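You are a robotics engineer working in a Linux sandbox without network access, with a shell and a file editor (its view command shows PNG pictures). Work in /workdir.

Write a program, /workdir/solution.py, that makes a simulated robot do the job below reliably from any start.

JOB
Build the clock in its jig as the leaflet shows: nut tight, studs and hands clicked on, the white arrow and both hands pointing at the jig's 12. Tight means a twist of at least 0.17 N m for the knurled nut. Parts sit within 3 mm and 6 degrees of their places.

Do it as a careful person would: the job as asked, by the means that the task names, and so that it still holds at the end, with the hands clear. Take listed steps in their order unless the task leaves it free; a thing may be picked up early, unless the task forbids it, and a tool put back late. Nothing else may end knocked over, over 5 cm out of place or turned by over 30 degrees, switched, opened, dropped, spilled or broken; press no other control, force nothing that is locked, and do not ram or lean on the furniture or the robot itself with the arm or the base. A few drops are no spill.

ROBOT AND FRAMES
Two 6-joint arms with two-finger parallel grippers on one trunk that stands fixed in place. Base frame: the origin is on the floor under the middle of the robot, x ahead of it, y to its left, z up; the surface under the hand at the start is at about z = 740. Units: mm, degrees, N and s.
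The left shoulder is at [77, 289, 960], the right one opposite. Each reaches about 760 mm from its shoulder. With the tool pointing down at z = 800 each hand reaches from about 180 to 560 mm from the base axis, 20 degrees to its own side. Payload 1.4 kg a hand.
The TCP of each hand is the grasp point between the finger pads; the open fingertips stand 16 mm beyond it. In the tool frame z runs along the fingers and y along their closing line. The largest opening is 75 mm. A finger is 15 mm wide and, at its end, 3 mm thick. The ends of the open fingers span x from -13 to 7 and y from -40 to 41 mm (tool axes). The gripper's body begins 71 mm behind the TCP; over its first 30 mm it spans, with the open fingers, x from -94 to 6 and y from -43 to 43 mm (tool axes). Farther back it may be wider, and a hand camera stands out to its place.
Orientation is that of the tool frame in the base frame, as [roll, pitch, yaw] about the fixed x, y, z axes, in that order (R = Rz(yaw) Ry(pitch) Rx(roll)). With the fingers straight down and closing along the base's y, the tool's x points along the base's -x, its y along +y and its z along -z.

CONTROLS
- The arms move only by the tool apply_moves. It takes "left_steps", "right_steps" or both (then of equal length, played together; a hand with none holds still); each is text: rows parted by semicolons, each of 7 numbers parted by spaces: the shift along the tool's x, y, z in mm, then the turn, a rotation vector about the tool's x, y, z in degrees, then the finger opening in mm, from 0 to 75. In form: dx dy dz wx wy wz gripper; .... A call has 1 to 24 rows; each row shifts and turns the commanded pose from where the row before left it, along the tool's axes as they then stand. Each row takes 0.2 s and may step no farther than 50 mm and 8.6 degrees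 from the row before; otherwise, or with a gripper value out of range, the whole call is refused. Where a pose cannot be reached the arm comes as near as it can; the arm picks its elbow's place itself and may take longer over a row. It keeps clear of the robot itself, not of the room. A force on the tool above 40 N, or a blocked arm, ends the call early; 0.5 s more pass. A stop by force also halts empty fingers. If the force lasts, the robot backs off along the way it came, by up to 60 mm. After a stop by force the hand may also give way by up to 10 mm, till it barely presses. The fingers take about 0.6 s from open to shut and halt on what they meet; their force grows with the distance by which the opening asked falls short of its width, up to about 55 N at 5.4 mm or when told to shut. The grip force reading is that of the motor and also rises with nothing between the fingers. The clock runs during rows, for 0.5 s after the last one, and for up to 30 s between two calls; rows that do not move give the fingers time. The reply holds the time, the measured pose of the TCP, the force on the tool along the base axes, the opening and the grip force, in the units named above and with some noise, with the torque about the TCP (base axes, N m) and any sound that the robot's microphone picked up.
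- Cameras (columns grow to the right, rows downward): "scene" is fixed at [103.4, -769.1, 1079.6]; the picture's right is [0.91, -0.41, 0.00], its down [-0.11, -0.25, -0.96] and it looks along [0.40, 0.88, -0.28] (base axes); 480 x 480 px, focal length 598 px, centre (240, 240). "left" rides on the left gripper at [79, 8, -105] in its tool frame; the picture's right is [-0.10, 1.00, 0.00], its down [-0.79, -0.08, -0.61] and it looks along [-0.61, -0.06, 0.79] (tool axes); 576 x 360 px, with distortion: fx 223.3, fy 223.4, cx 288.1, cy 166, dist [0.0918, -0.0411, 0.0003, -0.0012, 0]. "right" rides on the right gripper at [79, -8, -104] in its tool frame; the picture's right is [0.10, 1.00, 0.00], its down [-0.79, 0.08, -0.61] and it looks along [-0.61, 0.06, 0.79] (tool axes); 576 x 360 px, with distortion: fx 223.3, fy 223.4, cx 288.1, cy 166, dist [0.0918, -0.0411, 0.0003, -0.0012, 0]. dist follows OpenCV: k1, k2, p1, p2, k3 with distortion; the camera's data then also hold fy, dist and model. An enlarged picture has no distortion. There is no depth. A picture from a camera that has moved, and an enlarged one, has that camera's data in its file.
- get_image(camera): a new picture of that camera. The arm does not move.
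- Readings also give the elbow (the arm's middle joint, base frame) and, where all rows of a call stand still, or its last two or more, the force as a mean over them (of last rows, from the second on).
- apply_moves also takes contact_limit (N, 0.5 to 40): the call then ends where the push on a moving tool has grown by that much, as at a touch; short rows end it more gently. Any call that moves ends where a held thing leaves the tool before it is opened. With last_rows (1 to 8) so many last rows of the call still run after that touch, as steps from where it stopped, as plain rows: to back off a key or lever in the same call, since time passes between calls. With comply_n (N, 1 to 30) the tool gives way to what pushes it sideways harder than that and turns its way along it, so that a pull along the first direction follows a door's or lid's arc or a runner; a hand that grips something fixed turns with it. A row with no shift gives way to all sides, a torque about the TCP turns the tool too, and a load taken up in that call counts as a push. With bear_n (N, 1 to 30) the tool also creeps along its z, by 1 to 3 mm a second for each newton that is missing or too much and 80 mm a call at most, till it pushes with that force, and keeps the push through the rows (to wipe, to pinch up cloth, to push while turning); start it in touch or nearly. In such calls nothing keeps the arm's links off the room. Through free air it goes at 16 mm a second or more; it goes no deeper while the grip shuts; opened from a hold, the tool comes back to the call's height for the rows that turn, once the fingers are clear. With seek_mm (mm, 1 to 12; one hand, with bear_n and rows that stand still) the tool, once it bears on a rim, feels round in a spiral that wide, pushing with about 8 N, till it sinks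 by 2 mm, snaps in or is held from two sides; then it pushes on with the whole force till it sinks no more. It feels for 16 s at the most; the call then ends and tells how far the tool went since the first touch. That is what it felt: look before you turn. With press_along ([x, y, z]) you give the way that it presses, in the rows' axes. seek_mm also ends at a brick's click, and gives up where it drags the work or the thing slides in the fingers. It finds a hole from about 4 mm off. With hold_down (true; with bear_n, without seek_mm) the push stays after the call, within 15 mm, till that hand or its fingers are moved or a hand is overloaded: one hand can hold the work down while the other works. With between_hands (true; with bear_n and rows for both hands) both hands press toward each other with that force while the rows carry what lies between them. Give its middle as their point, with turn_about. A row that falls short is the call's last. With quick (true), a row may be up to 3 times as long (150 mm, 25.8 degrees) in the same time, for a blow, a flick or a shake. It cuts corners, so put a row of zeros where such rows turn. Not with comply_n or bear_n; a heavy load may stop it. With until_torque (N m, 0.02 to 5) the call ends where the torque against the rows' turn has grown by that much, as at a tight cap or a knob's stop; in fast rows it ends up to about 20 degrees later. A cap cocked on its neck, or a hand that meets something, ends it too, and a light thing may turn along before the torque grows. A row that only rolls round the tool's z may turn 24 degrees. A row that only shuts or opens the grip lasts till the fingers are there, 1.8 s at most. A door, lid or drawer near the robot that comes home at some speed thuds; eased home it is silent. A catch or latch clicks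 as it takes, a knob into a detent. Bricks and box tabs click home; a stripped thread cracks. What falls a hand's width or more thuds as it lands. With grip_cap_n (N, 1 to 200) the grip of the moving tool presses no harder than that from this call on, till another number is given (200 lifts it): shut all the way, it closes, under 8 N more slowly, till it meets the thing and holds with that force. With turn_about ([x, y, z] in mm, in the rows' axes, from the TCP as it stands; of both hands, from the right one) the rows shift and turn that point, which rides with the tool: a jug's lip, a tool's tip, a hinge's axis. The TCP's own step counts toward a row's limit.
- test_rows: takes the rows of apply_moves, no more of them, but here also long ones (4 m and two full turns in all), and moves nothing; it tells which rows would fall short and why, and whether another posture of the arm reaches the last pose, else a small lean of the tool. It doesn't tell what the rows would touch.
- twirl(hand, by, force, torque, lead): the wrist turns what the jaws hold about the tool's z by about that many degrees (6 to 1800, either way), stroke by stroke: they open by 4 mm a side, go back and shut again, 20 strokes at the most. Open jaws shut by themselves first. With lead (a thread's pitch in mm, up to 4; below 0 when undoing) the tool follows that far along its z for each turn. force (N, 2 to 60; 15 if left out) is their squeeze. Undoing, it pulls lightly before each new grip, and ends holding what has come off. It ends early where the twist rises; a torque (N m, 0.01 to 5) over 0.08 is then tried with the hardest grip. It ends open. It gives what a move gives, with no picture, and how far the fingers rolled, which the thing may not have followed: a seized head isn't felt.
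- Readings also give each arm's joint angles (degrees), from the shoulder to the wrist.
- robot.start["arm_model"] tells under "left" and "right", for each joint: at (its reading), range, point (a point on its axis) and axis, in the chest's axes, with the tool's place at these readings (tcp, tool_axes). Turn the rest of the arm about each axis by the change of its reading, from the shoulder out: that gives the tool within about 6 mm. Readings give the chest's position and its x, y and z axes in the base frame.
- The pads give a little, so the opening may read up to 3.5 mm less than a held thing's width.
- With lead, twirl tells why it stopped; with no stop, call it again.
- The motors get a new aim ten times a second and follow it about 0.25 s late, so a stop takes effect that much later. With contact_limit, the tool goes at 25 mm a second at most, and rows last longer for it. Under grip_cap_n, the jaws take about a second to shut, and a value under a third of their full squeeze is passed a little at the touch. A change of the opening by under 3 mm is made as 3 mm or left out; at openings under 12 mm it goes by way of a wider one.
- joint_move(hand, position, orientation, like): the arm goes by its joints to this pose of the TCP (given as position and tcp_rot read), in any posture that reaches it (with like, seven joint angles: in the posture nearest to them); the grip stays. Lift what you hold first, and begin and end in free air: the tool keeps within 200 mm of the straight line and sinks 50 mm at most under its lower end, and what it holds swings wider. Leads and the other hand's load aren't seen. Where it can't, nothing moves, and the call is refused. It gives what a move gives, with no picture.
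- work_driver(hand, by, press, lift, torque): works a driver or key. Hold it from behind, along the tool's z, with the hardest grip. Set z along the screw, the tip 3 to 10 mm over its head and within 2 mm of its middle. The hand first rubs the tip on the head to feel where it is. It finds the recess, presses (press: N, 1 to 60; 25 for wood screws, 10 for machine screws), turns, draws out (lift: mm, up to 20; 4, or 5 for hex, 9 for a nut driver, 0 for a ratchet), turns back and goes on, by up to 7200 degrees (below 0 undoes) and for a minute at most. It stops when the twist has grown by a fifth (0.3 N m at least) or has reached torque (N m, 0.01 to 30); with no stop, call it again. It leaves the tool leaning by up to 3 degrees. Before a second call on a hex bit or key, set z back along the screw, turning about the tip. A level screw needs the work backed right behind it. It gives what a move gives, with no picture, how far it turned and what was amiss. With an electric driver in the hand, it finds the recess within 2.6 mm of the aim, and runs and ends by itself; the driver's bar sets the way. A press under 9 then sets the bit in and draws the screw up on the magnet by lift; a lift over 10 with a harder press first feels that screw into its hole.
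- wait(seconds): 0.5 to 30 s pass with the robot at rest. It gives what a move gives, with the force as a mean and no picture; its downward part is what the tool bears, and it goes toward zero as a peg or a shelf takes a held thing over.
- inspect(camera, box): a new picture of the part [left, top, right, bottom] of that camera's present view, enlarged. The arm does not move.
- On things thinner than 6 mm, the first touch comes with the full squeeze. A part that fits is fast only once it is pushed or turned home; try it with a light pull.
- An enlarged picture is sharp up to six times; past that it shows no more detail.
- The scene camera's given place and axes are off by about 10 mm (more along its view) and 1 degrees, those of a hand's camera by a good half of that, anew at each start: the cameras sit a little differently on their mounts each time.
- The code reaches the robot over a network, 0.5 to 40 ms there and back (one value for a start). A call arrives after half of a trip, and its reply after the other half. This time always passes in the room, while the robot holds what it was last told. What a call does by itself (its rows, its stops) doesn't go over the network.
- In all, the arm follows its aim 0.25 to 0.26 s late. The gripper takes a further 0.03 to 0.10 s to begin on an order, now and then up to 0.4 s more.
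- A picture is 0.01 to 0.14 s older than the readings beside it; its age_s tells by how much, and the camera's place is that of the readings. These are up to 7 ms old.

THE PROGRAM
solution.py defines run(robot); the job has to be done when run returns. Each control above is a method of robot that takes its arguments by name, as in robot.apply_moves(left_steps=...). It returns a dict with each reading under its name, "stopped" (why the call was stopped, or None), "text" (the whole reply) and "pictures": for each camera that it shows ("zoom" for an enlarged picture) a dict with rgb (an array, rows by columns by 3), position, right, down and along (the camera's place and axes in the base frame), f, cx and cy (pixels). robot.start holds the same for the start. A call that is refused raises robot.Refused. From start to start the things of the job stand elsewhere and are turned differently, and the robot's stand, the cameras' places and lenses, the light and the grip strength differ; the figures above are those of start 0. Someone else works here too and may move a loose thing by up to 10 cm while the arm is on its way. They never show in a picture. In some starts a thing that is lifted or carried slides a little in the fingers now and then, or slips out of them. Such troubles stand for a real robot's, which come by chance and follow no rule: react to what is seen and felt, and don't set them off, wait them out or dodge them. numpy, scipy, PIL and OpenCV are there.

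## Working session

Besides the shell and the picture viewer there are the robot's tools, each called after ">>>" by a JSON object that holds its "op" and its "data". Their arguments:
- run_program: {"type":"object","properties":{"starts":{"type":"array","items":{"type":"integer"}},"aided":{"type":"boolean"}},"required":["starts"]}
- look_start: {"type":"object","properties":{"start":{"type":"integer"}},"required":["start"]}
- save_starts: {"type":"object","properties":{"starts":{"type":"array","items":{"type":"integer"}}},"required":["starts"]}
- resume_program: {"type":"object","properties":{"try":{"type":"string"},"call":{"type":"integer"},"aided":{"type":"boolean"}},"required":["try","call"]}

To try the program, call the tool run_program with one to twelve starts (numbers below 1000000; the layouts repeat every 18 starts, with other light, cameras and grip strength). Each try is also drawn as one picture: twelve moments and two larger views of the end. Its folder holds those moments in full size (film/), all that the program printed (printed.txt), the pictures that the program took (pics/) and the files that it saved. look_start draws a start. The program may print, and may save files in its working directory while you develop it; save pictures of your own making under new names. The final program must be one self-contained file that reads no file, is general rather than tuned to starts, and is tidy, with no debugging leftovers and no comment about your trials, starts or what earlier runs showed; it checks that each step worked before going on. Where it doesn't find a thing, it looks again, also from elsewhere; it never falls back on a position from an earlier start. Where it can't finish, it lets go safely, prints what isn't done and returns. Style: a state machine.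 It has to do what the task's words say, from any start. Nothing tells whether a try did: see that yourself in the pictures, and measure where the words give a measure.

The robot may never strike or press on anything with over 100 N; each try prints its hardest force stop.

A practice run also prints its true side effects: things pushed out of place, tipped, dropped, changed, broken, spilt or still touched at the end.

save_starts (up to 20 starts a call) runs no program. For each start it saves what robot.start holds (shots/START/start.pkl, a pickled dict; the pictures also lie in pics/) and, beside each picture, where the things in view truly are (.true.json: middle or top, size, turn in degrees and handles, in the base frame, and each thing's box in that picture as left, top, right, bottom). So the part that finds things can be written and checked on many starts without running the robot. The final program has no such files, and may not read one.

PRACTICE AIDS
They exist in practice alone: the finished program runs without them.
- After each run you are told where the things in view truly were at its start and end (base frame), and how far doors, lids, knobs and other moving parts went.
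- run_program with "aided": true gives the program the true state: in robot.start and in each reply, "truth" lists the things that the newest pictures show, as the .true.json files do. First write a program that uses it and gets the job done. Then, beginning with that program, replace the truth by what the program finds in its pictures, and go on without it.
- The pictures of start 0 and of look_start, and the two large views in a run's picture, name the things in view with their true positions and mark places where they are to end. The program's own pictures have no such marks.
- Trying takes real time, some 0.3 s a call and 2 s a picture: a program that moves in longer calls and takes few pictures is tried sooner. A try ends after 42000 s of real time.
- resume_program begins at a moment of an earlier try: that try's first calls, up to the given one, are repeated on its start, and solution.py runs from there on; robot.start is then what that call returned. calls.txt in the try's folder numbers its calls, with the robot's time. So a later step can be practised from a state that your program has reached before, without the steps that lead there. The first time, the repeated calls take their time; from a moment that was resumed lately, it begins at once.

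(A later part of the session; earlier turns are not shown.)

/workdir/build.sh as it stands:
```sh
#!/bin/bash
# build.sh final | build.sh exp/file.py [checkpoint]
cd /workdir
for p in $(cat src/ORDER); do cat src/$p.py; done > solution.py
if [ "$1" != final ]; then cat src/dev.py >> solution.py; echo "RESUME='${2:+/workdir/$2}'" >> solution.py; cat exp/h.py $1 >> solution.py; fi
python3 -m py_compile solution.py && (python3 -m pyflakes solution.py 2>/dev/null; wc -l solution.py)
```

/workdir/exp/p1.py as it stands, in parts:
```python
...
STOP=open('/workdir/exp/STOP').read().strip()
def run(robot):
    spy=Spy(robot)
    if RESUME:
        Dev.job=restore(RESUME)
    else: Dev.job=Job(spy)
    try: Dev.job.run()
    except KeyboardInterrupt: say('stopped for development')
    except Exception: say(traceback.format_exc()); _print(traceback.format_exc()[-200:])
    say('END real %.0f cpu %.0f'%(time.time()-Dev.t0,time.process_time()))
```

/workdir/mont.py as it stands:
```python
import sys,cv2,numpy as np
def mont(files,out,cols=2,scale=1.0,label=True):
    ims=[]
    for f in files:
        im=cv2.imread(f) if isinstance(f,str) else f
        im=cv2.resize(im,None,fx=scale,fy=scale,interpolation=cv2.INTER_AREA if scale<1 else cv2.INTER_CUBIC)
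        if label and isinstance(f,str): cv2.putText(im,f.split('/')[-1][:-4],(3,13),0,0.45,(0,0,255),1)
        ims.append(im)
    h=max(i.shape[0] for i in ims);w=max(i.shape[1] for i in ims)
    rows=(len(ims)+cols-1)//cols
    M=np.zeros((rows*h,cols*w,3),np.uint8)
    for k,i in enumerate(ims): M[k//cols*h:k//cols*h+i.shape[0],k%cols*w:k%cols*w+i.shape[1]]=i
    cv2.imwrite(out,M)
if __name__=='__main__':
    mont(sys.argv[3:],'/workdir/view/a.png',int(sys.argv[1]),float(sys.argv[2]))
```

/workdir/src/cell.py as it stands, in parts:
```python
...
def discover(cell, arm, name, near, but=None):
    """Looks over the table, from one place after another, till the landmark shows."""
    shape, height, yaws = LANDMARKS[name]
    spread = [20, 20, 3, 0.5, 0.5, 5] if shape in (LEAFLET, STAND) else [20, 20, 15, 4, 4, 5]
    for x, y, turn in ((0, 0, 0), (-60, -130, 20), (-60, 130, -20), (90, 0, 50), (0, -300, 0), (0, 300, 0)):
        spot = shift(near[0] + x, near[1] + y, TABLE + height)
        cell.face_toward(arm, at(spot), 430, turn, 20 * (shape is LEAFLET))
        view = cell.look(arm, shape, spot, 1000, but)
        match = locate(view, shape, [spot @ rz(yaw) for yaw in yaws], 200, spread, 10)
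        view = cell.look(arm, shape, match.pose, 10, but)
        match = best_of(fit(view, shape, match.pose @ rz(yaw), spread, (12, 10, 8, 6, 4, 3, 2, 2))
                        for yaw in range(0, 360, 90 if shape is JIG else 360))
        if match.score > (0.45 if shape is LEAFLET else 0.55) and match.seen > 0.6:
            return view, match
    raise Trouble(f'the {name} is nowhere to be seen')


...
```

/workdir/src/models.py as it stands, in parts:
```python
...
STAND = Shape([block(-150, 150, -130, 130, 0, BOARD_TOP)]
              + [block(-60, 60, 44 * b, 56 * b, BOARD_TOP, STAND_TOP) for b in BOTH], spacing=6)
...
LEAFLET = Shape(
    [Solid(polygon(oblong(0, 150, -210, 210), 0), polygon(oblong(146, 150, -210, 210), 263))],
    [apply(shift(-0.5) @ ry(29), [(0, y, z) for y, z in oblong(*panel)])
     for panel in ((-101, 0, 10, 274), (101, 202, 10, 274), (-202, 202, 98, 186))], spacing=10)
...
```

```bash
cd /workdir; cut -c1-200 runs/042_start0/log.txt | sed 's/  */ /g' | head -150
```

```text
 0 0 == checkpoint STATE SURVEY real 0 cpu 1
 7 9 see sight_fingers OPEN_FINGERS 0.66/0.70 [329.8 334.3 887.7] yaw -179.5 lean 178.9
 10 12 see discover JIG 0.86/0.97 [523.9 133.3 739.8] yaw 0.5 lean 3.0
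 11 12 see discover JIG 0.84/0.96 [522.8 133.8 741. ] yaw 0.5 lean 2.6
 14 17 see sight JIG 0.76/0.83 [496.4 134.4 741.1] yaw 0.5 lean 0.9
 17 22 see discover FACE 0.85/0.98 [487.2 479.7 783.6] yaw 16.7 lean 0.4
 18 22 see discover FACE 0.94/0.99 [486.9 479.2 783.8] yaw 16.7 lean 0.4
 21 26 see discover LEAFLET 0.70/0.50 [702.4 134.7 740.4] yaw -8.9 lean 0.2
 22 26 see discover LEAFLET 0.68/0.51 [702.3 134.5 740.2] yaw -9.0 lean 0.2
 25 30 see discover LEAFLET 0.65/0.57 [706.6 135.5 741.7] yaw -9.1 lean 0.2
 26 30 see discover LEAFLET 0.68/0.58 [707.2 134.4 742.7] yaw -8.7 lean 0.1
 29 36 see discover LEAFLET 0.74/0.34 [699.1 136.4 739.2] yaw -9.0 lean 0.2
 30 36 see discover LEAFLET 0.74/0.35 [698.8 136. 739. ] yaw -9.3 lean 0.4
 33 40 see discover LEAFLET 0.65/0.65 [703.3 137.4 742. ] yaw -8.6 lean 0.1
 34 40 see discover LEAFLET 0.70/0.65 [701.8 137.7 743. ] yaw -8.8 lean 0.2
 37 46 see sight FACE 0.95/0.84 [482.8 477.1 779.3] yaw 16.8 lean 0.4
 41 53 see sight FACE 0.95/0.89 [482.7 479.4 780.1] yaw 16.8 lean 0.3
 44 57 see sight FACE 0.90/0.85 [481.9 481.2 778. ] yaw 17.3 lean 0.4
 47 61 see discover STAND 0.91/0.47 [482.9 478.3 738.5] yaw -7.7 lean 0.1
 48 61 see discover STAND 0.90/0.46 [482.6 478.1 738.4] yaw -7.7 lean 0.1
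 51 65 see discover STAND 0.88/0.58 [484.7 479.4 738.9] yaw -7.6 lean 0.1
 52 65 see discover STAND 0.81/0.55 [484.3 478.3 739.3] yaw -7.7 lean 0.1
 55 70 see discover STAND 0.84/0.53 [479.8 478.5 737.6] yaw -7.5 lean 0.1
 56 70 see discover STAND 0.77/0.48 [479.8 478.1 737.2] yaw -7.6 lean 0.1
 59 76 see discover STAND 0.81/0.45 [485. 480. 740.8] yaw -7.6 lean 0.1
 60 76 see discover STAND 0.79/0.44 [485.1 479.7 741. ] yaw -7.6 lean 0.2
 63 83 see discover STAND 0.45/0.58 [538.2 106.7 740.6] yaw -0.2 lean 0.0
 64 83 see discover STAND 0.26/0.51 [538.6 107.2 741.9] yaw -1.0 lean 0.1
 67 90 see discover STAND 0.33/0.85 [493.3 896.2 740.5] yaw -90.8 lean 0.1
 68 90 see discover STAND 0.28/0.88 [493.1 896.2 740.4] yaw -90.9 lean 0.3
 68 90 PRINT SURVEY: the stand is nowhere to be seen.
 70 92 opening 75 l [360.7 627.4 986.3] F [ 0.05 -0.15 -0.04] gap 75.0
 75 99 opening 75 r [ 230.1 -469.5 989.4] F [-0.3 0.16 0.01] gap 75.0
 76 101 == checkpoint STATE SURVEY real 68 cpu 12
 81 105 see sight_fingers OPEN_FINGERS 0.69/0.66 [328.7 332.6 898.3] yaw -179.2 lean 179.3
 84 109 see discover JIG 0.84/0.97 [523.9 133.4 739.9] yaw 0.4 lean 2.9
 85 109 see discover JIG 0.83/0.96 [523. 133.7 741.1] yaw 0.4 lean 2.6
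 88 114 see sight JIG 0.77/0.83 [496.8 134.8 741.1] yaw 0.4 lean 0.9
 91 118 see discover FACE 0.85/0.98 [487.2 480.3 783.4] yaw 16.9 lean 0.5
 92 118 see discover FACE 0.94/0.99 [486.8 479.7 783.6] yaw 16.9 lean 0.5
 95 123 see discover LEAFLET 0.70/0.50 [702.8 134.8 740.4] yaw -8.6 lean 0.2
 96 123 see discover LEAFLET 0.68/0.51 [702.5 135. 740.7] yaw -8.7 lean 0.3
 99 127 see discover LEAFLET 0.66/0.58 [707.3 135.3 741.1] yaw -8.5 lean 0.2
 100 127 see discover LEAFLET 0.67/0.58 [706.6 134.9 742.5] yaw -8.5 lean 0.1
 103 132 see discover LEAFLET 0.74/0.33 [699.5 136.4 738.8] yaw -8.5 lean 0.2
 104 132 see discover LEAFLET 0.73/0.34 [700. 136.1 738.6] yaw -8.9 lean 0.4
 107 136 see discover LEAFLET 0.69/0.65 [703. 137.8 742.2] yaw -8.5 lean 0.2
 108 136 see discover LEAFLET 0.68/0.65 [702.4 138.1 742.8] yaw -8.5 lean 0.3
 111 142 see sight FACE 0.95/0.83 [482.6 477.4 779.3] yaw 17.0 lean 0.4
 115 150 see sight FACE 0.95/0.89 [483.3 479.1 780.1] yaw 16.9 lean 0.2
 118 154 see sight FACE 0.89/0.86 [481.7 482. 778. ] yaw 17.4 lean 0.4
 121 158 see discover STAND 0.92/0.47 [482.6 478.6 738.7] yaw -7.6 lean 0.1
 122 158 see discover STAND 0.90/0.46 [482.3 478.4 738.7] yaw -7.6 lean 0.1
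 125 162 see discover STAND 0.88/0.57 [484.3 479.5 739. ] yaw -7.6 lean 0.1
 126 162 see discover STAND 0.81/0.55 [483.7 478.6 739.4] yaw -7.6 lean 0.1
 129 167 see discover STAND 0.82/0.53 [479.9 478.8 737.8] yaw -7.5 lean 0.1
 130 167 see discover STAND 0.75/0.49 [479.7 478.4 737.5] yaw -7.5 lean 0.1
 133 172 see discover STAND 0.83/0.44 [485.1 480. 741. ] yaw -7.6 lean 0.1
 134 172 see discover STAND 0.79/0.43 [485.1 479.6 741.2] yaw -7.6 lean 0.2
 137 179 see discover STAND 0.46/0.59 [538.6 106.6 740.7] yaw -0.1 lean 0.1
 138 179 see discover STAND 0.24/0.49 [538.1 106.1 742.4] yaw -0.2 lean 0.1
 141 186 see discover STAND 0.34/0.85 [495.5 896.6 740.1] yaw 89.1 lean 0.1
 142 186 see discover STAND 0.29/0.89 [495.4 897. 739.5] yaw 89.2 lean 0.3
 142 186 PRINT SURVEY: the stand is nowhere to be seen.
 144 189 opening 75 l [364.1 629. 985.4] F [ 0.09 0.18 -0.11] gap 75.0
 149 196 opening 75 r [ 229.7 -468.9 1023.1] F [-0.11 -0.17 -0.18] gap 75.0
 152 200 == checkpoint STATE SURVEY real 140 cpu 23
 157 204 see sight_fingers OPEN_FINGERS 0.69/0.66 [330.3 331.3 898.4] yaw -179.0 lean 178.9
 160 208 see discover JIG 0.85/0.97 [524.2 133. 739.8] yaw 0.4 lean 3.0
 161 208 see discover JIG 0.83/0.96 [523.2 133.3 741. ] yaw 0.4 lean 2.6
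 164 212 see sight JIG 0.76/0.83 [497.1 135.7 741.4] yaw 0.5 lean 0.8
 167 217 see discover FACE 0.86/0.98 [487.6 481.3 784.2] yaw 17.3 lean 0.6
 168 217 see discover FACE 0.94/0.98 [487.4 480.7 784.4] yaw 17.0 lean 0.6
 171 222 see discover LEAFLET 0.69/0.52 [701.3 139.9 741.7] yaw -7.3 lean 0.2
 172 222 see discover LEAFLET 0.71/0.52 [699.2 139.5 743.1] yaw -7.2 lean 0.4
 175 226 see discover LEAFLET 0.60/0.59 [710.2 140.4 740. ] yaw -8.0 lean 0.2
 176 226 see discover LEAFLET 0.66/0.59 [707.1 135.7 741.7] yaw -7.9 lean 0.3
 179 231 see discover LEAFLET 0.74/0.34 [700.5 137. 738.9] yaw -8.3 lean 0.2
 180 231 see discover LEAFLET 0.71/0.35 [700.5 136.5 738.8] yaw -8.8 lean 0.4
 183 235 see discover LEAFLET 0.64/0.65 [702.8 139.2 741.5] yaw -7.9 lean 0.1
 184 235 see discover LEAFLET 0.67/0.67 [702.2 138. 743.1] yaw -8.4 lean 0.3
 187 241 see sight FACE 0.95/0.84 [483. 477.9 779. ] yaw 17.2 lean 0.4
 191 249 see sight FACE 0.95/0.89 [483.6 479.8 780.4] yaw 17.1 lean 0.2
 194 252 see sight FACE 0.89/0.86 [482.2 482.3 778. ] yaw 17.4 lean 0.4
 197 257 see discover STAND 0.92/0.47 [482.6 479.3 738.6] yaw -7.5 lean 0.1
 198 257 see discover STAND 0.90/0.46 [482.5 479.2 738.7] yaw -7.5 lean 0.1
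 201 260 see discover STAND 0.88/0.57 [484.8 479.8 739.1] yaw -7.5 lean 0.1
 202 260 see discover STAND 0.82/0.55 [484.1 479. 739.3] yaw -7.5 lean 0.1
 205 266 see discover STAND 0.83/0.53 [480.2 479.4 737.6] yaw -7.3 lean 0.1
 206 266 see discover STAND 0.73/0.48 [480.1 479. 737.2] yaw -7.4 lean 0.2
 209 271 see discover STAND 0.81/0.45 [485.2 480.2 740.7] yaw -7.5 lean 0.1
 210 271 see discover STAND 0.80/0.43 [485.4 479.6 740.9] yaw -7.5 lean 0.2
 213 278 see discover STAND 0.46/0.60 [539.1 106.9 740.7] yaw -0.1 lean 0.1
 214 278 see discover STAND 0.24/0.49 [539.6 104.8 742. ] yaw -0.7 lean 0.1
 217 285 see discover STAND 0.34/0.84 [494.9 896.5 740.2] yaw -90.6 lean 0.1
 218 285 see discover STAND 0.27/0.88 [495.2 896.4 739.8] yaw -90.7 lean 0.1
 218 285 PRINT SURVEY: the stand is nowhere to be seen.
 220 288 opening 75 l [363.9 626.7 983.3] F [-0.71 -0.48 -0.36] gap 75.0
 225 294 opening 75 r [ 231.3 -471.4 989.3] F [0.01 0. 0.17] gap 75.0
 226 296 == checkpoint STATE SURVEY real 203 cpu 33
 231 300 see sight_fingers OPEN_FINGERS 0.69/0.66 [329.6 332.5 900.2] yaw -179.2 lean 179.0
 234 304 see discover JIG 0.85/0.97 [524.2 132.8 739.8] yaw 0.5 lean 3.0
 235 304 see discover JIG 0.84/0.96 [523.3 133.2 740.9] yaw 0.4 lean 2.6
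 238 308 see sight JIG 0.75/0.83 [496.5 135.4 741.1] yaw 0.4 lean 0.8
 241 313 see discover FACE 0.85/0.98 [487.1 480.8 783.6] yaw 16.9 lean 0.6
 242 313 see discover FACE 0.94/0.99 [486.6 480.3 784. ] yaw 16.8 lean 0.5
 245 318 see discover LEAFLET 0.70/0.51 [702.1 135. 740.4] yaw -8.6 lean 0.2
 246 318 see discover LEAFLET 0.68/0.52 [701.8 134.9 740.4] yaw -8.7 lean 0.3
 249 322 see discover LEAFLET 0.64/0.58 [706.4 136.5 741.7] yaw -8.8 lean 0.2
 250 322 see discover LEAFLET 0.67/0.59 [706.4 135.4 742.8] yaw -8.4 lean 0.2
 253 327 see discover LEAFLET 0.74/0.33 [698.7 137.3 739.1] yaw -8.4 lean 0.2
 254 327 see discover LEAFLET 0.74/0.35 [698.9 136.5 738.9] yaw -8.9 lean 0.4
 257 331 see discover LEAFLET 0.62/0.64 [703. 137.2 742.1] yaw -8.4 lean 0.1
 258 331 see discover LEAFLET 0.68/0.66 [702. 138. 743.1] yaw -8.5 lean 0.2
 261 337 see sight FACE 0.95/0.79 [482.6 477.4 779.6] yaw 17.1 lean 0.4
 265 345 see sight FACE 0.95/0.89 [482.9 479.1 779.8] yaw 16.8 lean 0.3
 268 349 see sight FACE 0.90/0.84 [482. 481.3 778.1] yaw 17.2 lean 0.4
 271 353 see discover STAND 0.92/0.47 [482.8 478.2 738.6] yaw -7.7 lean 0.0
 272 353 see discover STAND 0.90/0.46 [482.6 478.2 738.6] yaw -7.7 lean 0.1
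 275 356 see discover STAND 0.87/0.58 [484.2 480. 739.1] yaw -7.7 lean 0.0
 276 356 see discover STAND 0.82/0.55 [484. 478.4 739.6] yaw -7.7 lean 0.1
 279 362 see discover STAND 0.83/0.53 [479.2 478.4 737.7] yaw -7.6 lean 0.1
 280 362 see discover STAND 0.76/0.48 [479.3 478. 737.3] yaw -7.6 lean 0.1
 283 367 see discover STAND 0.82/0.45 [484.9 480.4 741.1] yaw -7.7 lean 0.1
 284 367 see discover STAND 0.78/0.44 [485. 479.9 741.3] yaw -7.7 lean 0.2
 287 374 see discover STAND 0.45/0.59 [538.9 106.3 740.6] yaw -0.1 lean 0.1
 288 374 see discover STAND 0.25/0.49 [539.1 104. 741.9] yaw -0.9 lean 0.1
 291 381 see discover STAND 0.34/0.62 [417.7 612.3 739. ] yaw -0.7 lean 0.1
 292 381 see discover STAND 0.33/0.47 [420.3 611.9 739.1] yaw -0.8 lean 0.1
 292 381 PRINT SURVEY: the stand is nowhere to be seen.
 294 384 opening 75 l [360.7 629.5 984.6] F [ 0.27 0.15 -0.14] gap 75.0
 299 391 opening 75 r [ 230.2 -469.6 1022.1] F [-0.53 0.4 -0.39] gap 75.0
 302 395 == checkpoint STATE SURVEY real 268 cpu 44
 307 399 see sight_fingers OPEN_FINGERS 0.69/0.66 [328.9 331.1 899.3] yaw -179.1 lean 178.8
 310 403 see discover JIG 0.85/0.97 [524.5 133. 739.8] yaw 0.5 lean 3.1
 311 403 see discover JIG 0.83/0.96 [523.5 133.4 740.9] yaw 0.4 lean 2.7
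 314 408 see sight JIG 0.76/0.83 [496.2 135.4 741.4] yaw 0.5 lean 0.8
 317 412 see discover FACE 0.86/0.98 [488. 480.2 784. ] yaw 16.7 lean 0.6
 318 412 see discover FACE 0.94/0.99 [487.5 479.7 784.4] yaw 16.6 lean 0.6
 321 417 see discover LEAFLET 0.70/0.51 [702.7 134.7 740.5] yaw -8.8 lean 0.2
 322 417 see discover LEAFLET 0.68/0.52 [702.2 134.6 740.8] yaw -8.9 lean 0.3
 325 421 see discover LEAFLET 0.66/0.57 [708.7 133.6 742.2] yaw -8.5 lean 0.1
 326 421 see discover LEAFLET 0.68/0.58 [707. 134.1 743.7] yaw -8.7 lean 0.2
 329 426 see discover LEAFLET 0.73/0.33 [698.4 136.1 738.9] yaw -8.6 lean 0.2
 330 426 see discover LEAFLET 0.72/0.34 [699.2 135.1 738.5] yaw -9.1 lean 0.3
 333 430 see discover LEAFLET 0.64/0.66 [703.7 136.9 741.9] yaw -8.6 lean 0.1
 334 430 see discover LEAFLET 0.68/0.66 [702.8 137.6 743. ] yaw -8.7 lean 0.2
 337 436 see sight FACE 0.94/0.85 [483. 478. 778.9] yaw 16.9 lean 0.4
 341 444 see sight FACE 0.95/0.89 [482.4 478.9 780.1] yaw 16.9 lean 0.3
 344 448 see sight FACE 0.89/0.84 [481.7 481.1 778.1] yaw 17.2 lean 0.5
```

```bash
cd /workdir && python3 - <<'EOF'
p='/workdir/src/cell.py'; s=open(p).read()
s=s.replace("if match.score > (0.45 if shape is LEAFLET else 0.55) and match.seen > 0.6:","if match.score > (0.45 if shape is LEAFLET else 0.55) and match.seen > (0.35 if wide else 0.6):")
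s=s.replace("""    spread = [20, 20, 3, 0.5, 0.5, 5] if shape in (LEAFLET, STAND) else""","""    wide = shape in (LEAFLET, STAND)
    spread = [20, 20, 3, 0.5, 0.5, 5] if wide else""")
open(p,'w').write(s)
p='/workdir/exp/p1.py'; s=open(p).read()
s=s.replace("def run(robot):","Job.TRIES=2\ndef run(robot):")
open(p,'w').write(s)
EOF
cat > lg.sh <<'EOF'
#!/bin/bash
# lg.sh RUN_startN [from] [to] [exclude]  : compact log between two call numbers
cd /workdir; awk -v a=${2:-0} -v b=${3:-99999} '($1+0>=a && $1+0<=b) || $1+0==0' runs/$1/log.txt | sed -e 's/  */ /g' -e 's/\[ /[/g' -e 's/ \]/]/g' -e 's/^ *\([0-9]*\) [0-9]* /\1 /' | grep -vE "${4:-zzzz}" | cut -c1-${W:-170}
EOF
cat > sm.sh <<'EOF'
#!/bin/bash
# sm.sh RUN : troubles and states of each start
cd /workdir; for d in $(ls -d runs/$1_* | sort -V); do echo "## $d: $(grep 'checkpoint STATE' $d/log.txt | awk '{printf "%s@%s ", substr($6,1,4), $1}') $(tail -1 $d/log.txt | sed 's/  */ /g')"; grep -E "PRINT|Error|leant|thud|stopped|refus" $d/log.txt | grep -v "for development" | sed -e 's/  */ /g' | cut -c1-${W:-130} | head -${N:-14}; done
EOF
chmod +x lg.sh sm.sh; ./build.sh exp/p1.py
```

```text
2003 solution.py
```

>>> {"op": "run_program", "data": {"starts": [0,1,2]}}

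```text
start 0: the program ran to its end; ended at 446 s after 433 calls; force stops 0; side effects: none; picture: runs/043_start0/film.png
truly, at the start (base frame, mm): clock jig middle [518.0, 140.0, 764.0], turned -90.0 degrees; clock movement middle [444.0, -337.0, 772.0], turned 74.0 degrees; rubber gasket middle [413.0, -263.0, 759.0], turned -90.0 degrees; poured clock face middle [497.0, 480.0, 782.0], turned -72.0 degrees; brass washer middle [348.0, -262.0, 758.0], turned -90.0 degrees; knurled nut middle [593.0, -168.0, 754.0], turned 44.0 degrees; quarter stud middle [289.0, -68.0, 748.0], turned 93.0 degrees; hour stud middle [377.0, -119.0, 759.0], turned -90.0 degrees; hour stud middle [420.0, -163.0, 759.0], turned -90.0 degrees; quarter stud middle [273.0, -215.0, 748.0], turned -90.0 degrees; hour stud middle [405.0, 12.0, 746.0], turned -23.0 degrees; hour stud middle [281.0, -110.0, 746.0], turned -115.0 degrees; quarter stud middle [376.0, -163.0, 759.0], turned -90.0 degrees; hour stud middle [457.0, -185.0, 755.0], turned -107.0 degrees; hour stud middle [398.0, -35.0, 748.0], turned 133.0 degrees; quarter stud middle [453.0, -126.0, 757.0], turned -123.0 degrees
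truly, at the end (base frame, mm): clock jig middle [517.0, 140.0, 764.0], turned -90.0 degrees; clock movement middle [515.0, 140.0, 790.0], turned -90.0 degrees; rubber gasket middle [506.0, 140.0, 780.0], turned -61.0 degrees; poured clock face middle [497.0, 480.0, 782.0], turned -72.0 degrees; brass washer middle [348.0, -262.0, 758.0], turned -90.0 degrees; knurled nut middle [593.0, -168.0, 754.0], turned 44.0 degrees; quarter stud middle [289.0, -68.0, 748.0], turned 93.0 degrees; hour stud middle [377.0, -119.0, 759.0], turned -90.0 degrees; hour stud middle [420.0, -163.0, 759.0], turned -90.0 degrees; quarter stud middle [273.0, -215.0, 748.0], turned -90.0 degrees; hour stud middle [405.0, 12.0, 746.0], turned -23.0 degrees; hour stud middle [281.0, -110.0, 746.0], turned -115.0 degrees; quarter stud middle [376.0, -163.0, 759.0], turned -90.0 degrees; hour stud middle [457.0, -185.0, 755.0], turned -107.0 degrees; hour stud middle [398.0, -35.0, 748.0], turned 133.0 degrees; quarter stud middle [453.0, -126.0, 757.0], turned -123.0 degrees

start 1: the program ran to its end; ended at 933 s after 861 calls; force stops 0; side effects: none; picture: runs/043_start1/film.png
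truly, at the start (base frame, mm): clock jig middle [468.0, 240.0, 764.0], turned -90.0 degrees; clock movement middle [483.0, -4.0, 777.0], turned 82.0 degrees; rubber gasket middle [339.0, -152.0, 759.0], turned -93.0 degrees; poured clock face middle [382.0, 568.0, 782.0], turned -63.0 degrees; brass washer middle [274.0, -149.0, 758.0], turned -93.0 degrees; knurled nut middle [494.0, -60.0, 754.0], turned -93.0 degrees; quarter stud middle [225.0, 30.0, 748.0], turned -152.0 degrees; hour stud middle [308.0, -7.0, 759.0], turned -93.0 degrees; hour stud middle [377.0, -73.0, 755.0], turned -114.0 degrees; quarter stud middle [260.0, -92.0, 759.0], turned -93.0 degrees; hour stud middle [406.0, 101.0, 746.0], turned 48.0 degrees; hour stud middle [264.0, -5.0, 759.0], turned -93.0 degrees; quarter stud middle [306.0, -51.0, 759.0], turned -93.0 degrees; hour stud middle [348.0, -97.0, 759.0], turned -93.0 degrees; hour stud middle [265.0, 215.0, 746.0], turned -177.0 degrees; quarter stud middle [386.0, -25.0, 757.0], turned -42.0 degrees
truly, at the end (base frame, mm): clock jig middle [468.0, 240.0, 764.0], turned -90.0 degrees; clock movement middle [466.0, 240.0, 790.0], turned -90.0 degrees; rubber gasket middle [340.0, -159.0, 758.0], turned -81.0 degrees; poured clock face middle [382.0, 568.0, 782.0], turned -63.0 degrees; brass washer middle [271.0, -147.0, 758.0], turned -94.0 degrees; knurled nut middle [492.0, -61.0, 754.0], turned -94.0 degrees; quarter stud middle [225.0, 30.0, 748.0], turned -152.0 degrees; hour stud middle [307.0, -5.0, 759.0], turned -94.0 degrees; hour stud middle [374.0, -72.0, 755.0], turned -125.0 degrees; quarter stud middle [257.0, -90.0, 759.0], turned -94.0 degrees; hour stud middle [406.0, 101.0, 746.0], turned 48.0 degrees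; hour stud middle [263.0, -3.0, 759.0], turned -94.0 degrees; quarter stud middle [304.0, -49.0, 759.0], turned -94.0 degrees; hour stud middle [345.0, -96.0, 759.0], turned -94.0 degrees; hour stud middle [265.0, 215.0, 746.0], turned -177.0 degrees; quarter stud middle [385.0, -25.0, 757.0], turned -43.0 degrees

start 2: the program ran to its end; ended at 516 s after 412 calls; force stops 0; side effects: none; picture: runs/043_start2/film.png
truly, at the start (base frame, mm): clock jig middle [618.0, 190.0, 764.0], turned -90.0 degrees; clock movement middle [643.0, -68.0, 777.0], turned 95.0 degrees; rubber gasket middle [501.0, -222.0, 759.0], turned -89.0 degrees; poured clock face middle [565.0, 448.0, 782.0], turned -63.0 degrees; brass washer middle [436.0, -224.0, 758.0], turned -89.0 degrees; knurled nut middle [618.0, -127.0, 754.0], turned -92.0 degrees; quarter stud middle [384.0, 54.0, 748.0], turned 173.0 degrees; hour stud middle [460.0, -79.0, 759.0], turned -89.0 degrees; hour stud middle [541.0, -120.0, 755.0], turned -26.0 degrees; quarter stud middle [376.0, -180.0, 748.0], turned 94.0 degrees; hour stud middle [577.0, 53.0, 746.0], turned 90.0 degrees; hour stud middle [378.0, -85.0, 746.0], turned 168.0 degrees; quarter stud middle [461.0, -123.0, 759.0], turned -89.0 degrees; hour stud middle [506.0, -166.0, 759.0], turned -89.0 degrees; hour stud middle [532.0, 40.0, 746.0], turned 98.0 degrees; quarter stud middle [504.0, -78.0, 759.0], turned -89.0 degrees
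truly, at the end (base frame, mm): clock jig middle [618.0, 190.0, 764.0], turned -90.0 degrees; clock movement middle [592.0, 193.0, 798.0], turned -101.0 degrees; rubber gasket middle [444.0, 38.0, 742.0], turned -62.0 degrees; poured clock face middle [565.0, 448.0, 782.0], turned -63.0 degrees; brass washer middle [436.0, -224.0, 758.0], turned -89.0 degrees; knurled nut middle [618.0, -127.0, 754.0], turned -92.0 degrees; quarter stud middle [384.0, 54.0, 748.0], turned 173.0 degrees; hour stud middle [460.0, -79.0, 759.0], turned -89.0 degrees; hour stud middle [542.0, -118.0, 755.0], turned 57.0 degrees; quarter stud middle [376.0, -180.0, 748.0], turned 94.0 degrees; hour stud middle [577.0, 53.0, 746.0], turned 90.0 degrees; hour stud middle [378.0, -85.0, 746.0], turned 168.0 degrees; quarter stud middle [461.0, -123.0, 759.0], turned -89.0 degrees; hour stud middle [506.0, -166.0, 759.0], turned -89.0 degrees; hour stud middle [532.0, 40.0, 746.0], turned 98.0 degrees; quarter stud middle [504.0, -78.0, 759.0], turned -89.0 degrees
```

```bash
cd /workdir; ./sm.sh 043; ./lg.sh 043_start2 0 9999 'sight|discover' | awk '/STATE MOVEMENT/{f=1} f' | head -120
```

```text
## runs/043_start0: SURV@0 PART@91 MOVE@299 GASK@379 FACE@433   433 446 END real 458 cpu 53
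## runs/043_start1: SURV@0 PART@91 MOVE@247 GASK@379 GASK@691   861 933 END real 1067 cpu 74
 312 310 PRINT Trying again: the movement does not find its place on the jig.
 442 527 PRINT Trying again: the gasket does not find its place on the movement.
 524 660 PRINT Trying again: the gasket does not find its place on the movement.
 669 768 PRINT GASKET: no loose gasket is to be seen.
 853 922 PRINT GASKET: no loose gasket is to be seen.
 861 933 PRINT Not done: the gasket is not on the shaft; the face is not on the shaft; the arrow does not point at the jig's 12; t
## runs/043_start2: SURV@0 PART@93 MOVE@229 GASK@289 GASK@380   412 516 END real 478 cpu 43
 348 402 PRINT Trying again: the movement is not where it was.
 357 422 PRINT GASKET: the movement is not where it was.
 394 483 PRINT Trying again: the movement is not where it was.
 403 502 PRINT GASKET: the movement is not where it was.
 412 516 PRINT Not done: the gasket is not on the shaft; the face is not on the shaft; the arrow does not point at the jig's 12; t
229 == checkpoint STATE MOVEMENT real 168 cpu 34
229 == checkpoint install movement real 168 cpu 34
229 ROUTE movement [578.9 -72.8 748.5] y-176 l3.1 r@[579. -73. 748.] h-5 t22 > r@[451. 67. 740.] h110 t25 > l@[451. 67. 740.] h-70 t25 > l@[615. 182. 762.] h-11 t25 jig
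232 reach r [-3.1 -2. -9.8] F [-2.3 -1.7 -1.4] gap 22.4
233 recognise movement True 0.76/0.72/0.95 [580.4 -72.8 749.3] y-175 l2.7
236 reach r [2.4 0.6 8.2] F [-5. -0.9 0.4] gap 22.4
237 see look MOVEMENT 0.66/0.97 [579. -72.2 748.5] yaw -175.5 lean 2.8
238 opening 0 r [580.8 -72.8 795.6] F [2.19 1.37 1.23] gap 6.2
243 reach r [-2. -3.4 -6.3] F [1.3 0.7 -0.6] gap 6.2
244 see look MOVEMENT 0.66/0.77 [449.7 61.4 742.] yaw -59.0 lean 0.7
244 held vs plan [5.3 0.2 4.6] [-0.6 -0. -1.]
245 reach r [-0.6 0.7 1.] F [0.2 -1.5 -0.2] gap 6.2
246 settle lay [0 0 -1] r [-0.9 -1.2 1.6] F [-2.4 -2.1 -0.7] gap 6.2
248 opening 22 r [451. 67.5 790.1] F [-1.76 -1.39 -0.27] gap 22.1
250 recognise movement True 0.76/0.63/0.86 [452. 65.9 739.8] y-59 l0.4
250 ROUTE movement [452. 65.9 739.8] y-59 l0.4 l@[452. 66. 740.] h-69 t25 > l@[615. 182. 762.] h-11 t25 jig
257 reach l [-0.4 0.2 -1.5] F [0.1 1.2 0.] gap 22.1
258 recognise movement True 0.76/0.74/1.00 [450.4 64.9 739.9] y-58 l2.1
261 reach l [-1.2 0. -2.2] F [-0.5 0.1 0.3] gap 22.1
262 see look MOVEMENT 0.60/0.93 [450.7 65. 739.9] yaw -58.0 lean 1.9
263 opening 0 l [447.4 66.1 778.4] F [0.23 0.03 0.14] gap 6.4
267 reach l [-2. 0.4 -1.9] F [-1.4 -0.1 -0.7] gap 6.4
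268 see look MOVEMENT 0.66/0.69 [611.6 182.4 783.] yaw -1.3 lean 1.3
268 held vs plan [-0.2 0.2 -2.6] [0.2 0.7 0.5]
269 see refit JIG 0.69/0.57 [614.4 182.3 738.7] yaw -0.7 lean 0.2
272 reach l [-1.4 0.9 -2.1] F [-5.3 1.3 -0.4] gap 6.4
273 settle insert [0 0 0] l [3.8 0.6 7.9] F [-1.2 0.1 1.2] gap 6.4
274 see look MOVEMENT 0.61/0.72 [618.4 183. 769.6] yaw 0.0 lean 1.3
274 held vs plan [-0.1 0.5 -3.3] [-0.4 0.4 -0.4]
275 see refit JIG 0.68/0.63 [613.9 181.9 738.5] yaw -0.6 lean 0.2
276 stir l [-2.3 -0.1 -4.9] F [5.5 -0.4 1.2] gap 6.4
277 see look MOVEMENT 0.68/0.54 [612.3 181.7 763.5] yaw -0.6 lean 0.3
277 held vs plan [-0.7 0.3 -2.6] [-0.3 0. -0.8]
278 see refit JIG 0.67/0.63 [613.7 181.8 738.8] yaw -0.8 lean 0.1
279 settle insert [0 0 0] l [-0.1 0.6 3.9] F [0.9 -0.4 0.3] gap 6.4
280 see look MOVEMENT 0.71/0.56 [614.5 182.3 763.2] yaw -1.3 lean 0.6
280 held vs plan [-1.2 0.3 -1.9] [0.2 -0.3 -0.6]
281 see refit JIG 0.67/0.64 [614. 181.9 738.9] yaw -0.7 lean 0.2
282 stir l [-0.6 1.5 -0.5] F [-2.2 -0.2 3.2] gap 6.4
283 see look MOVEMENT 0.69/0.56 [613.7 183.1 761.8] yaw -1.2 lean 0.5
283 held vs plan [-1.4 0.2 -1.5] [0.6 -0.3 -0.3]
284 see refit JIG 0.65/0.63 [613.6 182.5 738.4] yaw -0.7 lean 0.1
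286 opening 22 l [611.2 182.9 800.2] F [-0.79 -0.01 -0.43] gap 22.4
288 see refit JIG 0.72/0.66 [614.1 181.7 738.8] yaw -0.7 lean 0.1
289 see misfit MOVEMENT 0.65/0.83 [615.4 181.1 758.7] yaw -1.1 lean 0.6
289 MISFIT movement [1.39 -0.51 -2.08 -0.48 0.45 -0.4]
289 == checkpoint STATE GASKET real 262 cpu 38
289 == checkpoint install gasket real 262 cpu 38
289 ROUTE gasket [499.7 -229.6 756.7] y0 l0.0 r@[500. -230. 757.] h10 t10 > r@[440. 30. 740.] h40 t10 > l@[440. 30. 740.] h-40 t25 > l@[614. 182. 778.] h-11 t25 movement
295 reach r [-1.5 -0.1 1.] F [1.7 0.6 0.4] gap 40.3
296 recognise gasket True 0.71/0.63/1.00 [501. -229. 756.1] y0 l0.2
299 reach r [0.5 0.4 -1.1] F [1.2 -0.5 0.1] gap 40.3
300 see look GASKET 0.76/0.93 [501.9 -228.4 755.4] yaw 0.3 lean 0.4
301 opening 0 r [501.5 -229.7 769.] F [0.18 0.16 -0.08] gap 25.2
305 reach r [-2.1 -1.6 -1.8] F [0.9 1.2 -0.9] gap 25.2
306 see look GASKET 0.66/0.64 [438.9 29.1 755.8] yaw 30.0 lean 0.7
306 held vs plan [-1. 0.2 0.2] [-0.1 0.4 0.]
307 reach r [1.5 -0.5 -2.7] F [-0.7 -0.6 -0.4] gap 25.2
308 settle lay [0 0 -1] r [0.6 1.2 3.6] F [-1. -0.9 -0.1] gap 25.2
310 opening 40 r [439.2 32.3 762.] F [0.28 0.43 -0.02] gap 40.3
312 recognise gasket True 0.69/0.59/1.00 [441.1 32.5 739.5] y0 l0.1
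312 ROUTE gasket [441.1 32.5 739.5] y0 l0.1 l@[441. 33. 740.] h-40 t25 > l@[614. 182. 778.] h-11 t25 movement
319 reach l [-2.2 0.8 -2.3] F [0.5 0. 0.2] gap 40.3
320 recognise gasket True 0.71/0.60/1.00 [441.5 32. 739.1] y1 l0.2
321 reach l [0.5 -0.3 0.4] F [0.7 0.5 0.2] gap 40.3
322 see look GASKET 0.70/1.00 [440.6 30.5 739.2] yaw 0.7 lean 0.3
323 settle pick [0. 0. -1.5] l [1.7 1.4 3.2] F [-1.6 0.3 3.8] gap 40.3
324 opening 0 l [440.4 34.1 758.8] F [0.12 0.12 1.54] gap 25.5
328 reach l [-0.3 -1.1 0.1] F [0.2 -0.4 -0.6] gap 25.5
329 see look GASKET 0.78/0.82 [615.3 179.5 826.1] yaw 29.3 lean 0.6
329 held vs plan [0.4 -0.6 4.6] [-0.1 -0.8 0.1]
330 see refit MOVEMENT 0.63/0.84 [612.1 182.8 761.4] yaw -0.8 lean 0.4
333 reach l [0.3 -0.6 -1.7] F [0. -0.2 0.] gap 25.5
334 settle insert [0 0 0] l [1.7 -1.8 -1.] F [-2.6 0.7 -0.7] gap 26.9
335 see look GASKET 0.80/0.85 [611.7 181.6 810.1] yaw 29.2 lean 4.3
335 held vs plan [1.7 -0.4 2.4] [-0.1 -4.5 0.]
336 see refit MOVEMENT 0.58/0.68 [611.7 182.7 761.9] yaw -0.9 lean 0.7
337 settle insert [0 0 0] l [0.7 0.2 6.5] F [1.3 -0.4 -0.4] gap 26.6
338 see look GASKET 0.82/0.85 [611.3 183.3 810.6] yaw 29.5 lean 7.0
338 held vs plan [2.6 -0.3 0.4] [-0.2 -9.8 -0.]
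339 see refit MOVEMENT 0.65/0.60 [617.3 180.8 759.3] yaw -1.6 lean 0.7
340 stir l [-12.4 0.9 5.9] F [6.7 0.3 4.4] gap 26.6
341 see look GASKET 0.81/0.85 [604.7 182.1 815.9] yaw 29.6 lean 5.5
341 held vs plan [2.8 -0.3 0.1] [-0.3 -9.9 -0.1]
342 see refit MOVEMENT 0.42/0.64 [612.9 181.5 763.9] yaw -0.7 lean 0.4
345 reach l [-32.9 7.8 -5.4] F [3.2 -0.4 -0.4] gap 26.6
346 settle insert [0 0 0] l [-34.1 7.2 -8.4] F [4.8 -0.6 -0.9] gap 26.6
347 see look GASKET 0.71/0.85 [578.8 189.1 798.] yaw 29.4 lean 0.5
347 held vs plan [2.9 -0.3 -0.2] [-0.3 -11. -0.1]
348 see refit MOVEMENT 0.30/0.66 [609.9 181.7 760.8] yaw -0.9 lean 0.1
348 PRINT Trying again: the movement is not where it was.
351 reach l [-3. 0.7 -2.9] F [-1.8 0.6 0.2] gap 26.6
352 see look GASKET 0.80/0.85 [436.1 34.5 751.] yaw 1.2 lean 10.2
352 held vs plan [2.8 -0.3 -0.1] [-0.3 -10.9 -0.2]
353 reach l [1.4 1.3 -1.] F [-0.8 0.8 -1.6] gap 26.6
354 settle lay [0 0 -1] l [3.8 -2. 2.3] F [-0.5 0.5 1.6] gap 26.6
356 opening 40 l [447.8 28.3 759.] F [-1.37 0.92 -0.07] gap 40.6
357 PRINT GASKET: the movement is not where it was.
359 opening 53 l [447.7 27.3 792.5] F [-0.2 0.17 0.05] gap 52.6
365 opening 52 r [233.7 -471.2 989.8] F [0.27 -0.21 -0.04] gap 52.4
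379 see view_face FACE 0.83/1.00 [572.7 442.4 779.8] yaw 26.3 lean 0.2
380 see view_face FACE 0.92/0.76 [572.6 442.5 779.7] yaw 26.3 lean 0.2
380 == checkpoint STATE GASKET real 424 cpu 42
380 == checkpoint install gasket real 424 cpu 42
380 ROUTE gasket [445. 29.5 740.7] y1 l0.8 l@[445. 30. 741.] h-39 t31 > l@[615. 181. 778.] h-51 t30 movement
383 reach l [-0.6 -0.5 -0.6] F [0. 1.1 0.3] gap 40.0
384 recognise gasket True 0.75/0.66/1.00 [447.6 29.3 739.7] y0 l0.2
385 reach l [0. 0. -0.1] F [-0.5 0.4 0.9] gap 40.0
386 see look GASKET 0.73/1.00 [447.4 28.6 739.7] yaw 0.4 lean 0.4
387 settle pick [0. 0. -1.5] l [1.2 0.4 3.] F [-1.5 1. 5.3] gap 40.0
388 opening 0 l [446. 31.6 759.] F [-0.83 0.76 2.79] gap 25.5
392 reach l [2.4 -1.2 5.4] F [-1.3 0.4 -0.9] gap 24.6
393 see look GASKET 0.63/0.80 [616.7 179.2 833.] yaw -10.9 lean 1.0
393 held vs plan [1.2 -0.3 2.5] [-0.1 -0.3 -0.]
394 see refit MOVEMENT 0.27/0.72 [610.1 187.5 761.5] yaw -0.6 lean 0.3
394 PRINT Trying again: the movement is not where it was.
397 reach l [-2.1 1.5 -1.2] F [-0.7 -0.5 0.] gap 24.6
398 see look GASKET 0.64/0.80 [443.7 29.8 751.6] yaw 0.6 lean 2.5
398 held vs plan [0.6 -0.3 3.3] [-0.1 -2.1 -0.1]
399 reach l [0. -1.2 0.] F [0.9 -0.5 -0.8] gap 24.6
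```

```bash
cd /workdir && ./lg.sh 043_start1 275 312 'sight|discover|refit' | sed 's/see look//' | head -60; echo; ./lg.sh 043_start1 400 445 'refit' | sed 's/see look//'| head -70
```

```text
0 == checkpoint STATE SURVEY real 0 cpu 1
275 reach l [-0.8 0.3 -0.7] F [0.6 0.2 -0.4] gap 6.3
276 settle insert [0 0 0] l [3.5 -0.4 8.4] F [-0.7 0.5 2.8] gap 6.3
277  MOVEMENT 0.55/0.71 [461.1 236.1 770.6] yaw -1.5 lean 1.3
277 held vs plan [-1.2 0.5 -3.8] [1.1 0.4 3.1]
279 stir l [0.5 -4.2 1.8] F [2.4 0.2 3.9] gap 6.3
280  MOVEMENT 0.61/0.71 [456.7 232.5 771.] yaw -0.8 lean 1.2
280 held vs plan [-1.2 0.7 -3.9] [0.8 0.7 3.1]
282 reach l [-0.1 0.5 -0.3] F [0.2 0.2 -0.9] gap 6.3
283 settle insert [0 0 0] l [3.3 -0.2 8.6] F [2.4 -0.1 4.2] gap 6.3
284  MOVEMENT 0.53/0.71 [461.3 236.9 769.7] yaw -1.2 lean 1.6
284 held vs plan [-1.7 0. -2.5] [1.6 1.4 3.5]
286 stir l [1.5 -3.6 2.1] F [1.3 -0.2 3.] gap 6.3
287  MOVEMENT 0.66/0.71 [457.6 231.1 771.4] yaw -0.0 lean 2.9
287 held vs plan [-0.4 0.6 -4.2] [1.6 3.5 2.9]
291 reach l [-1.2 -0.6 0.4] F [-0.8 -0.6 -1.1] gap 6.3
292 settle insert [0 0 0] l [3.1 -2. 9.7] F [-1.2 -0.4 3.4] gap 6.3
293  MOVEMENT 0.59/0.72 [460.9 236.2 772.] yaw -1.1 lean 0.9
293 held vs plan [-0.7 0.7 -3.9] [1.7 3.2 2.8]
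295 stir l [-2. 0.6 -6.7] F [-0.6 0.2 -0.1] gap 6.3
296  MOVEMENT 0.59/0.66 [456. 238.2 763.6] yaw -1.7 lean 0.4
296 held vs plan [-0.4 0.4 -4.1] [2. 3.5 3.4]
298 settle insert [0 0 0] l [0.2 0.4 4.4] F [-0.1 0.8 0.9] gap 6.3
299  MOVEMENT 0.61/0.68 [456.7 236.9 764.6] yaw -2.0 lean 0.5
299 held vs plan [0.3 0.9 -5.1] [2.5 4.3 4.3]
301 stir l [-1.1 0.5 1.7] F [-0.3 0.5 2.1] gap 6.3
302  MOVEMENT 0.63/0.68 [457. 237.2 764.6] yaw -2.1 lean 0.2
302 held vs plan [0.2 0.5 -5.] [3. 4.2 4.9]
306 reach l [-0.7 0.7 0.1] F [-0.6 0.2 -1.1] gap 6.3
307 settle insert [0 0 0] l [-0.5 0. 6.] F [-0.1 1.1 1.4] gap 6.3
308  MOVEMENT 0.64/0.69 [456.5 236.3 765.7] yaw -2.0 lean 0.5
308 held vs plan [0.7 0.9 -5.7] [3.7 4.2 5.6]
310 stir l [-1.8 -0.2 2.] F [-0.3 0.5 1.9] gap 6.3
311  MOVEMENT 0.62/0.62 [455.6 236.6 766.3] yaw -0.5 lean 1.1
311 held vs plan [0.6 1.3 -6.] [3.7 3.3 4.7]
312 PRINT Trying again: the movement does not find its place on the jig.

0 == checkpoint STATE SURVEY real 0 cpu 1
400 settle insert [0 0 0] l [0.7 -0.7 -0.] F [-1.1 -0.3 -0.5] gap 25.7
401  GASKET 0.71/0.63 [457.8 239.4 797.1] yaw 49.2 lean 0.1
401 held vs plan [3.3 -0.1 -2.1] [0.1 1.6 0.1]
403 settle insert [0 0 0] l [1.5 0.1 1.7] F [-0.9 0.4 0.7] gap 25.7
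404  GASKET 0.71/0.56 [459.4 239.5 790.1] yaw 49.3 lean 0.2
404 held vs plan [3.4 -0.1 -2.3] [0.2 1.8 0.1]
406 settle insert [0 0 0] l [0.6 -0.5 3.] F [-1.7 0.5 1.3] gap 25.7
407  GASKET 0.70/0.57 [459. 239.3 784.5] yaw 49.2 lean 0.1
407 held vs plan [3.7 -0.1 -2.6] [0.2 2. 0.1]
409 settle insert [0 0 0] l [-0.8 -0.5 5.] F [0.4 0.3 1.8] gap 25.7
410  GASKET 0.69/0.58 [458.9 239.3 784.6] yaw 49.2 lean 0.2
410 held vs plan [3.8 -0.1 -2.7] [0.3 2.1 0.1]
412 stir l [-1.4 -0.2 1.5] F [0.4 -0.7 3.2] gap 25.7
413  GASKET 0.70/0.58 [458.4 239.6 784.3] yaw 48.9 lean 0.3
413 held vs plan [3.8 -0.1 -2.7] [0.3 2.1 0.1]
415 reach l [-0.7 0.1 0.4] F [0.2 0.2 -0.3] gap 25.7
416 settle insert [0 0 0] l [-0.5 -0.4 4.9] F [-2.5 0. 1.6] gap 25.7
417  GASKET 0.68/0.58 [459.2 239.5 784.5] yaw 49.2 lean 0.2
417 held vs plan [3.7 -0.1 -2.6] [0.3 2.1 0.2]
419 stir l [-1.2 0.1 1.5] F [0.1 -0.2 2.8] gap 25.7
420  GASKET 0.69/0.57 [458.5 240.4 784.3] yaw 49.0 lean 0.4
420 held vs plan [3.9 -0. -2.8] [0.2 2.3 0.2]
422 reach l [-0.6 -0.3 -0.1] F [-0.3 0.6 -1.4] gap 25.7
423 settle insert [0 0 0] l [-0.6 -0.1 5.2] F [-0.4 -0.6 3.] gap 25.7
424  GASKET 0.70/0.58 [459.1 240.5 784.6] yaw 49.1 lean 0.2
424 held vs plan [3.8 -0.1 -2.8] [0.3 2.3 0.1]
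426 stir l [-0.7 -0.4 1.8] F [-1. 0.3 1.4] gap 25.7
427  GASKET 0.71/0.65 [457.9 240.5 782.5] yaw 49.0 lean 0.8
427 held vs plan [6. 0. -1.5] [0.3 1.7 0.1]
429 reach l [0.2 -0.2 -0.6] F [0.6 -1.1 -1.2] gap 25.7
430 settle insert [0 0 0] l [1.5 -0.4 5.2] F [-0.7 0.4 -0.6] gap 25.7
431  GASKET 0.70/0.62 [458. 240.6 782.9] yaw 49.0 lean 0.4
431 held vs plan [6.2 0.1 -1.9] [0.2 1.8 0.2]
433 stir l [0. -0.2 1.2] F [-2.3 -0.2 2.9] gap 25.7
434  GASKET 0.71/0.65 [457.2 241.2 782.4] yaw 48.9 lean 0.2
434 held vs plan [6.1 0.1 -1.9] [0.2 1.8 0.3]
436 reach l [-0.5 -0.4 0.6] F [-1.8 0.3 -0.7] gap 25.7
437 settle insert [0 0 0] l [-0.4 -0.4 5.2] F [-1.8 0.5 1.1] gap 25.7
438  GASKET 0.71/0.65 [458.1 240.9 782.9] yaw 49.0 lean 0.2
438 held vs plan [6.1 0.1 -1.8] [0.2 1.8 0.3]
440 stir l [-1. -0.8 1.3] F [-0.1 0. 4.] gap 25.7
441  GASKET 0.69/0.65 [458.1 240.1 782.6] yaw 48.8 lean 0.3
441 held vs plan [5.9 0. -1.5] [0.3 2. 0.4]
442 PRINT Trying again: the gasket does not find its place on the movement.
445 reach l [-0.3 1.2 -3.9] F [0.9 -0.1 0.3] gap 25.7
```

```bash
cd /workdir && d=runs/043_start1/o; python3 mont.py 3 0.9 $d/0277* $d/0299* $d/0311* $d/0401* $d/0410* $d/0441*
```

```text
(no output)
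```

View /workdir/view/a.png

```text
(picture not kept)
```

```bash
cd /workdir && d=runs/043_start2/o; python3 mont.py 3 0.9 $d/0329* $d/0330* $d/0335* $d/0338* $d/0341* $d/0347*
```

```text
(no output)
```

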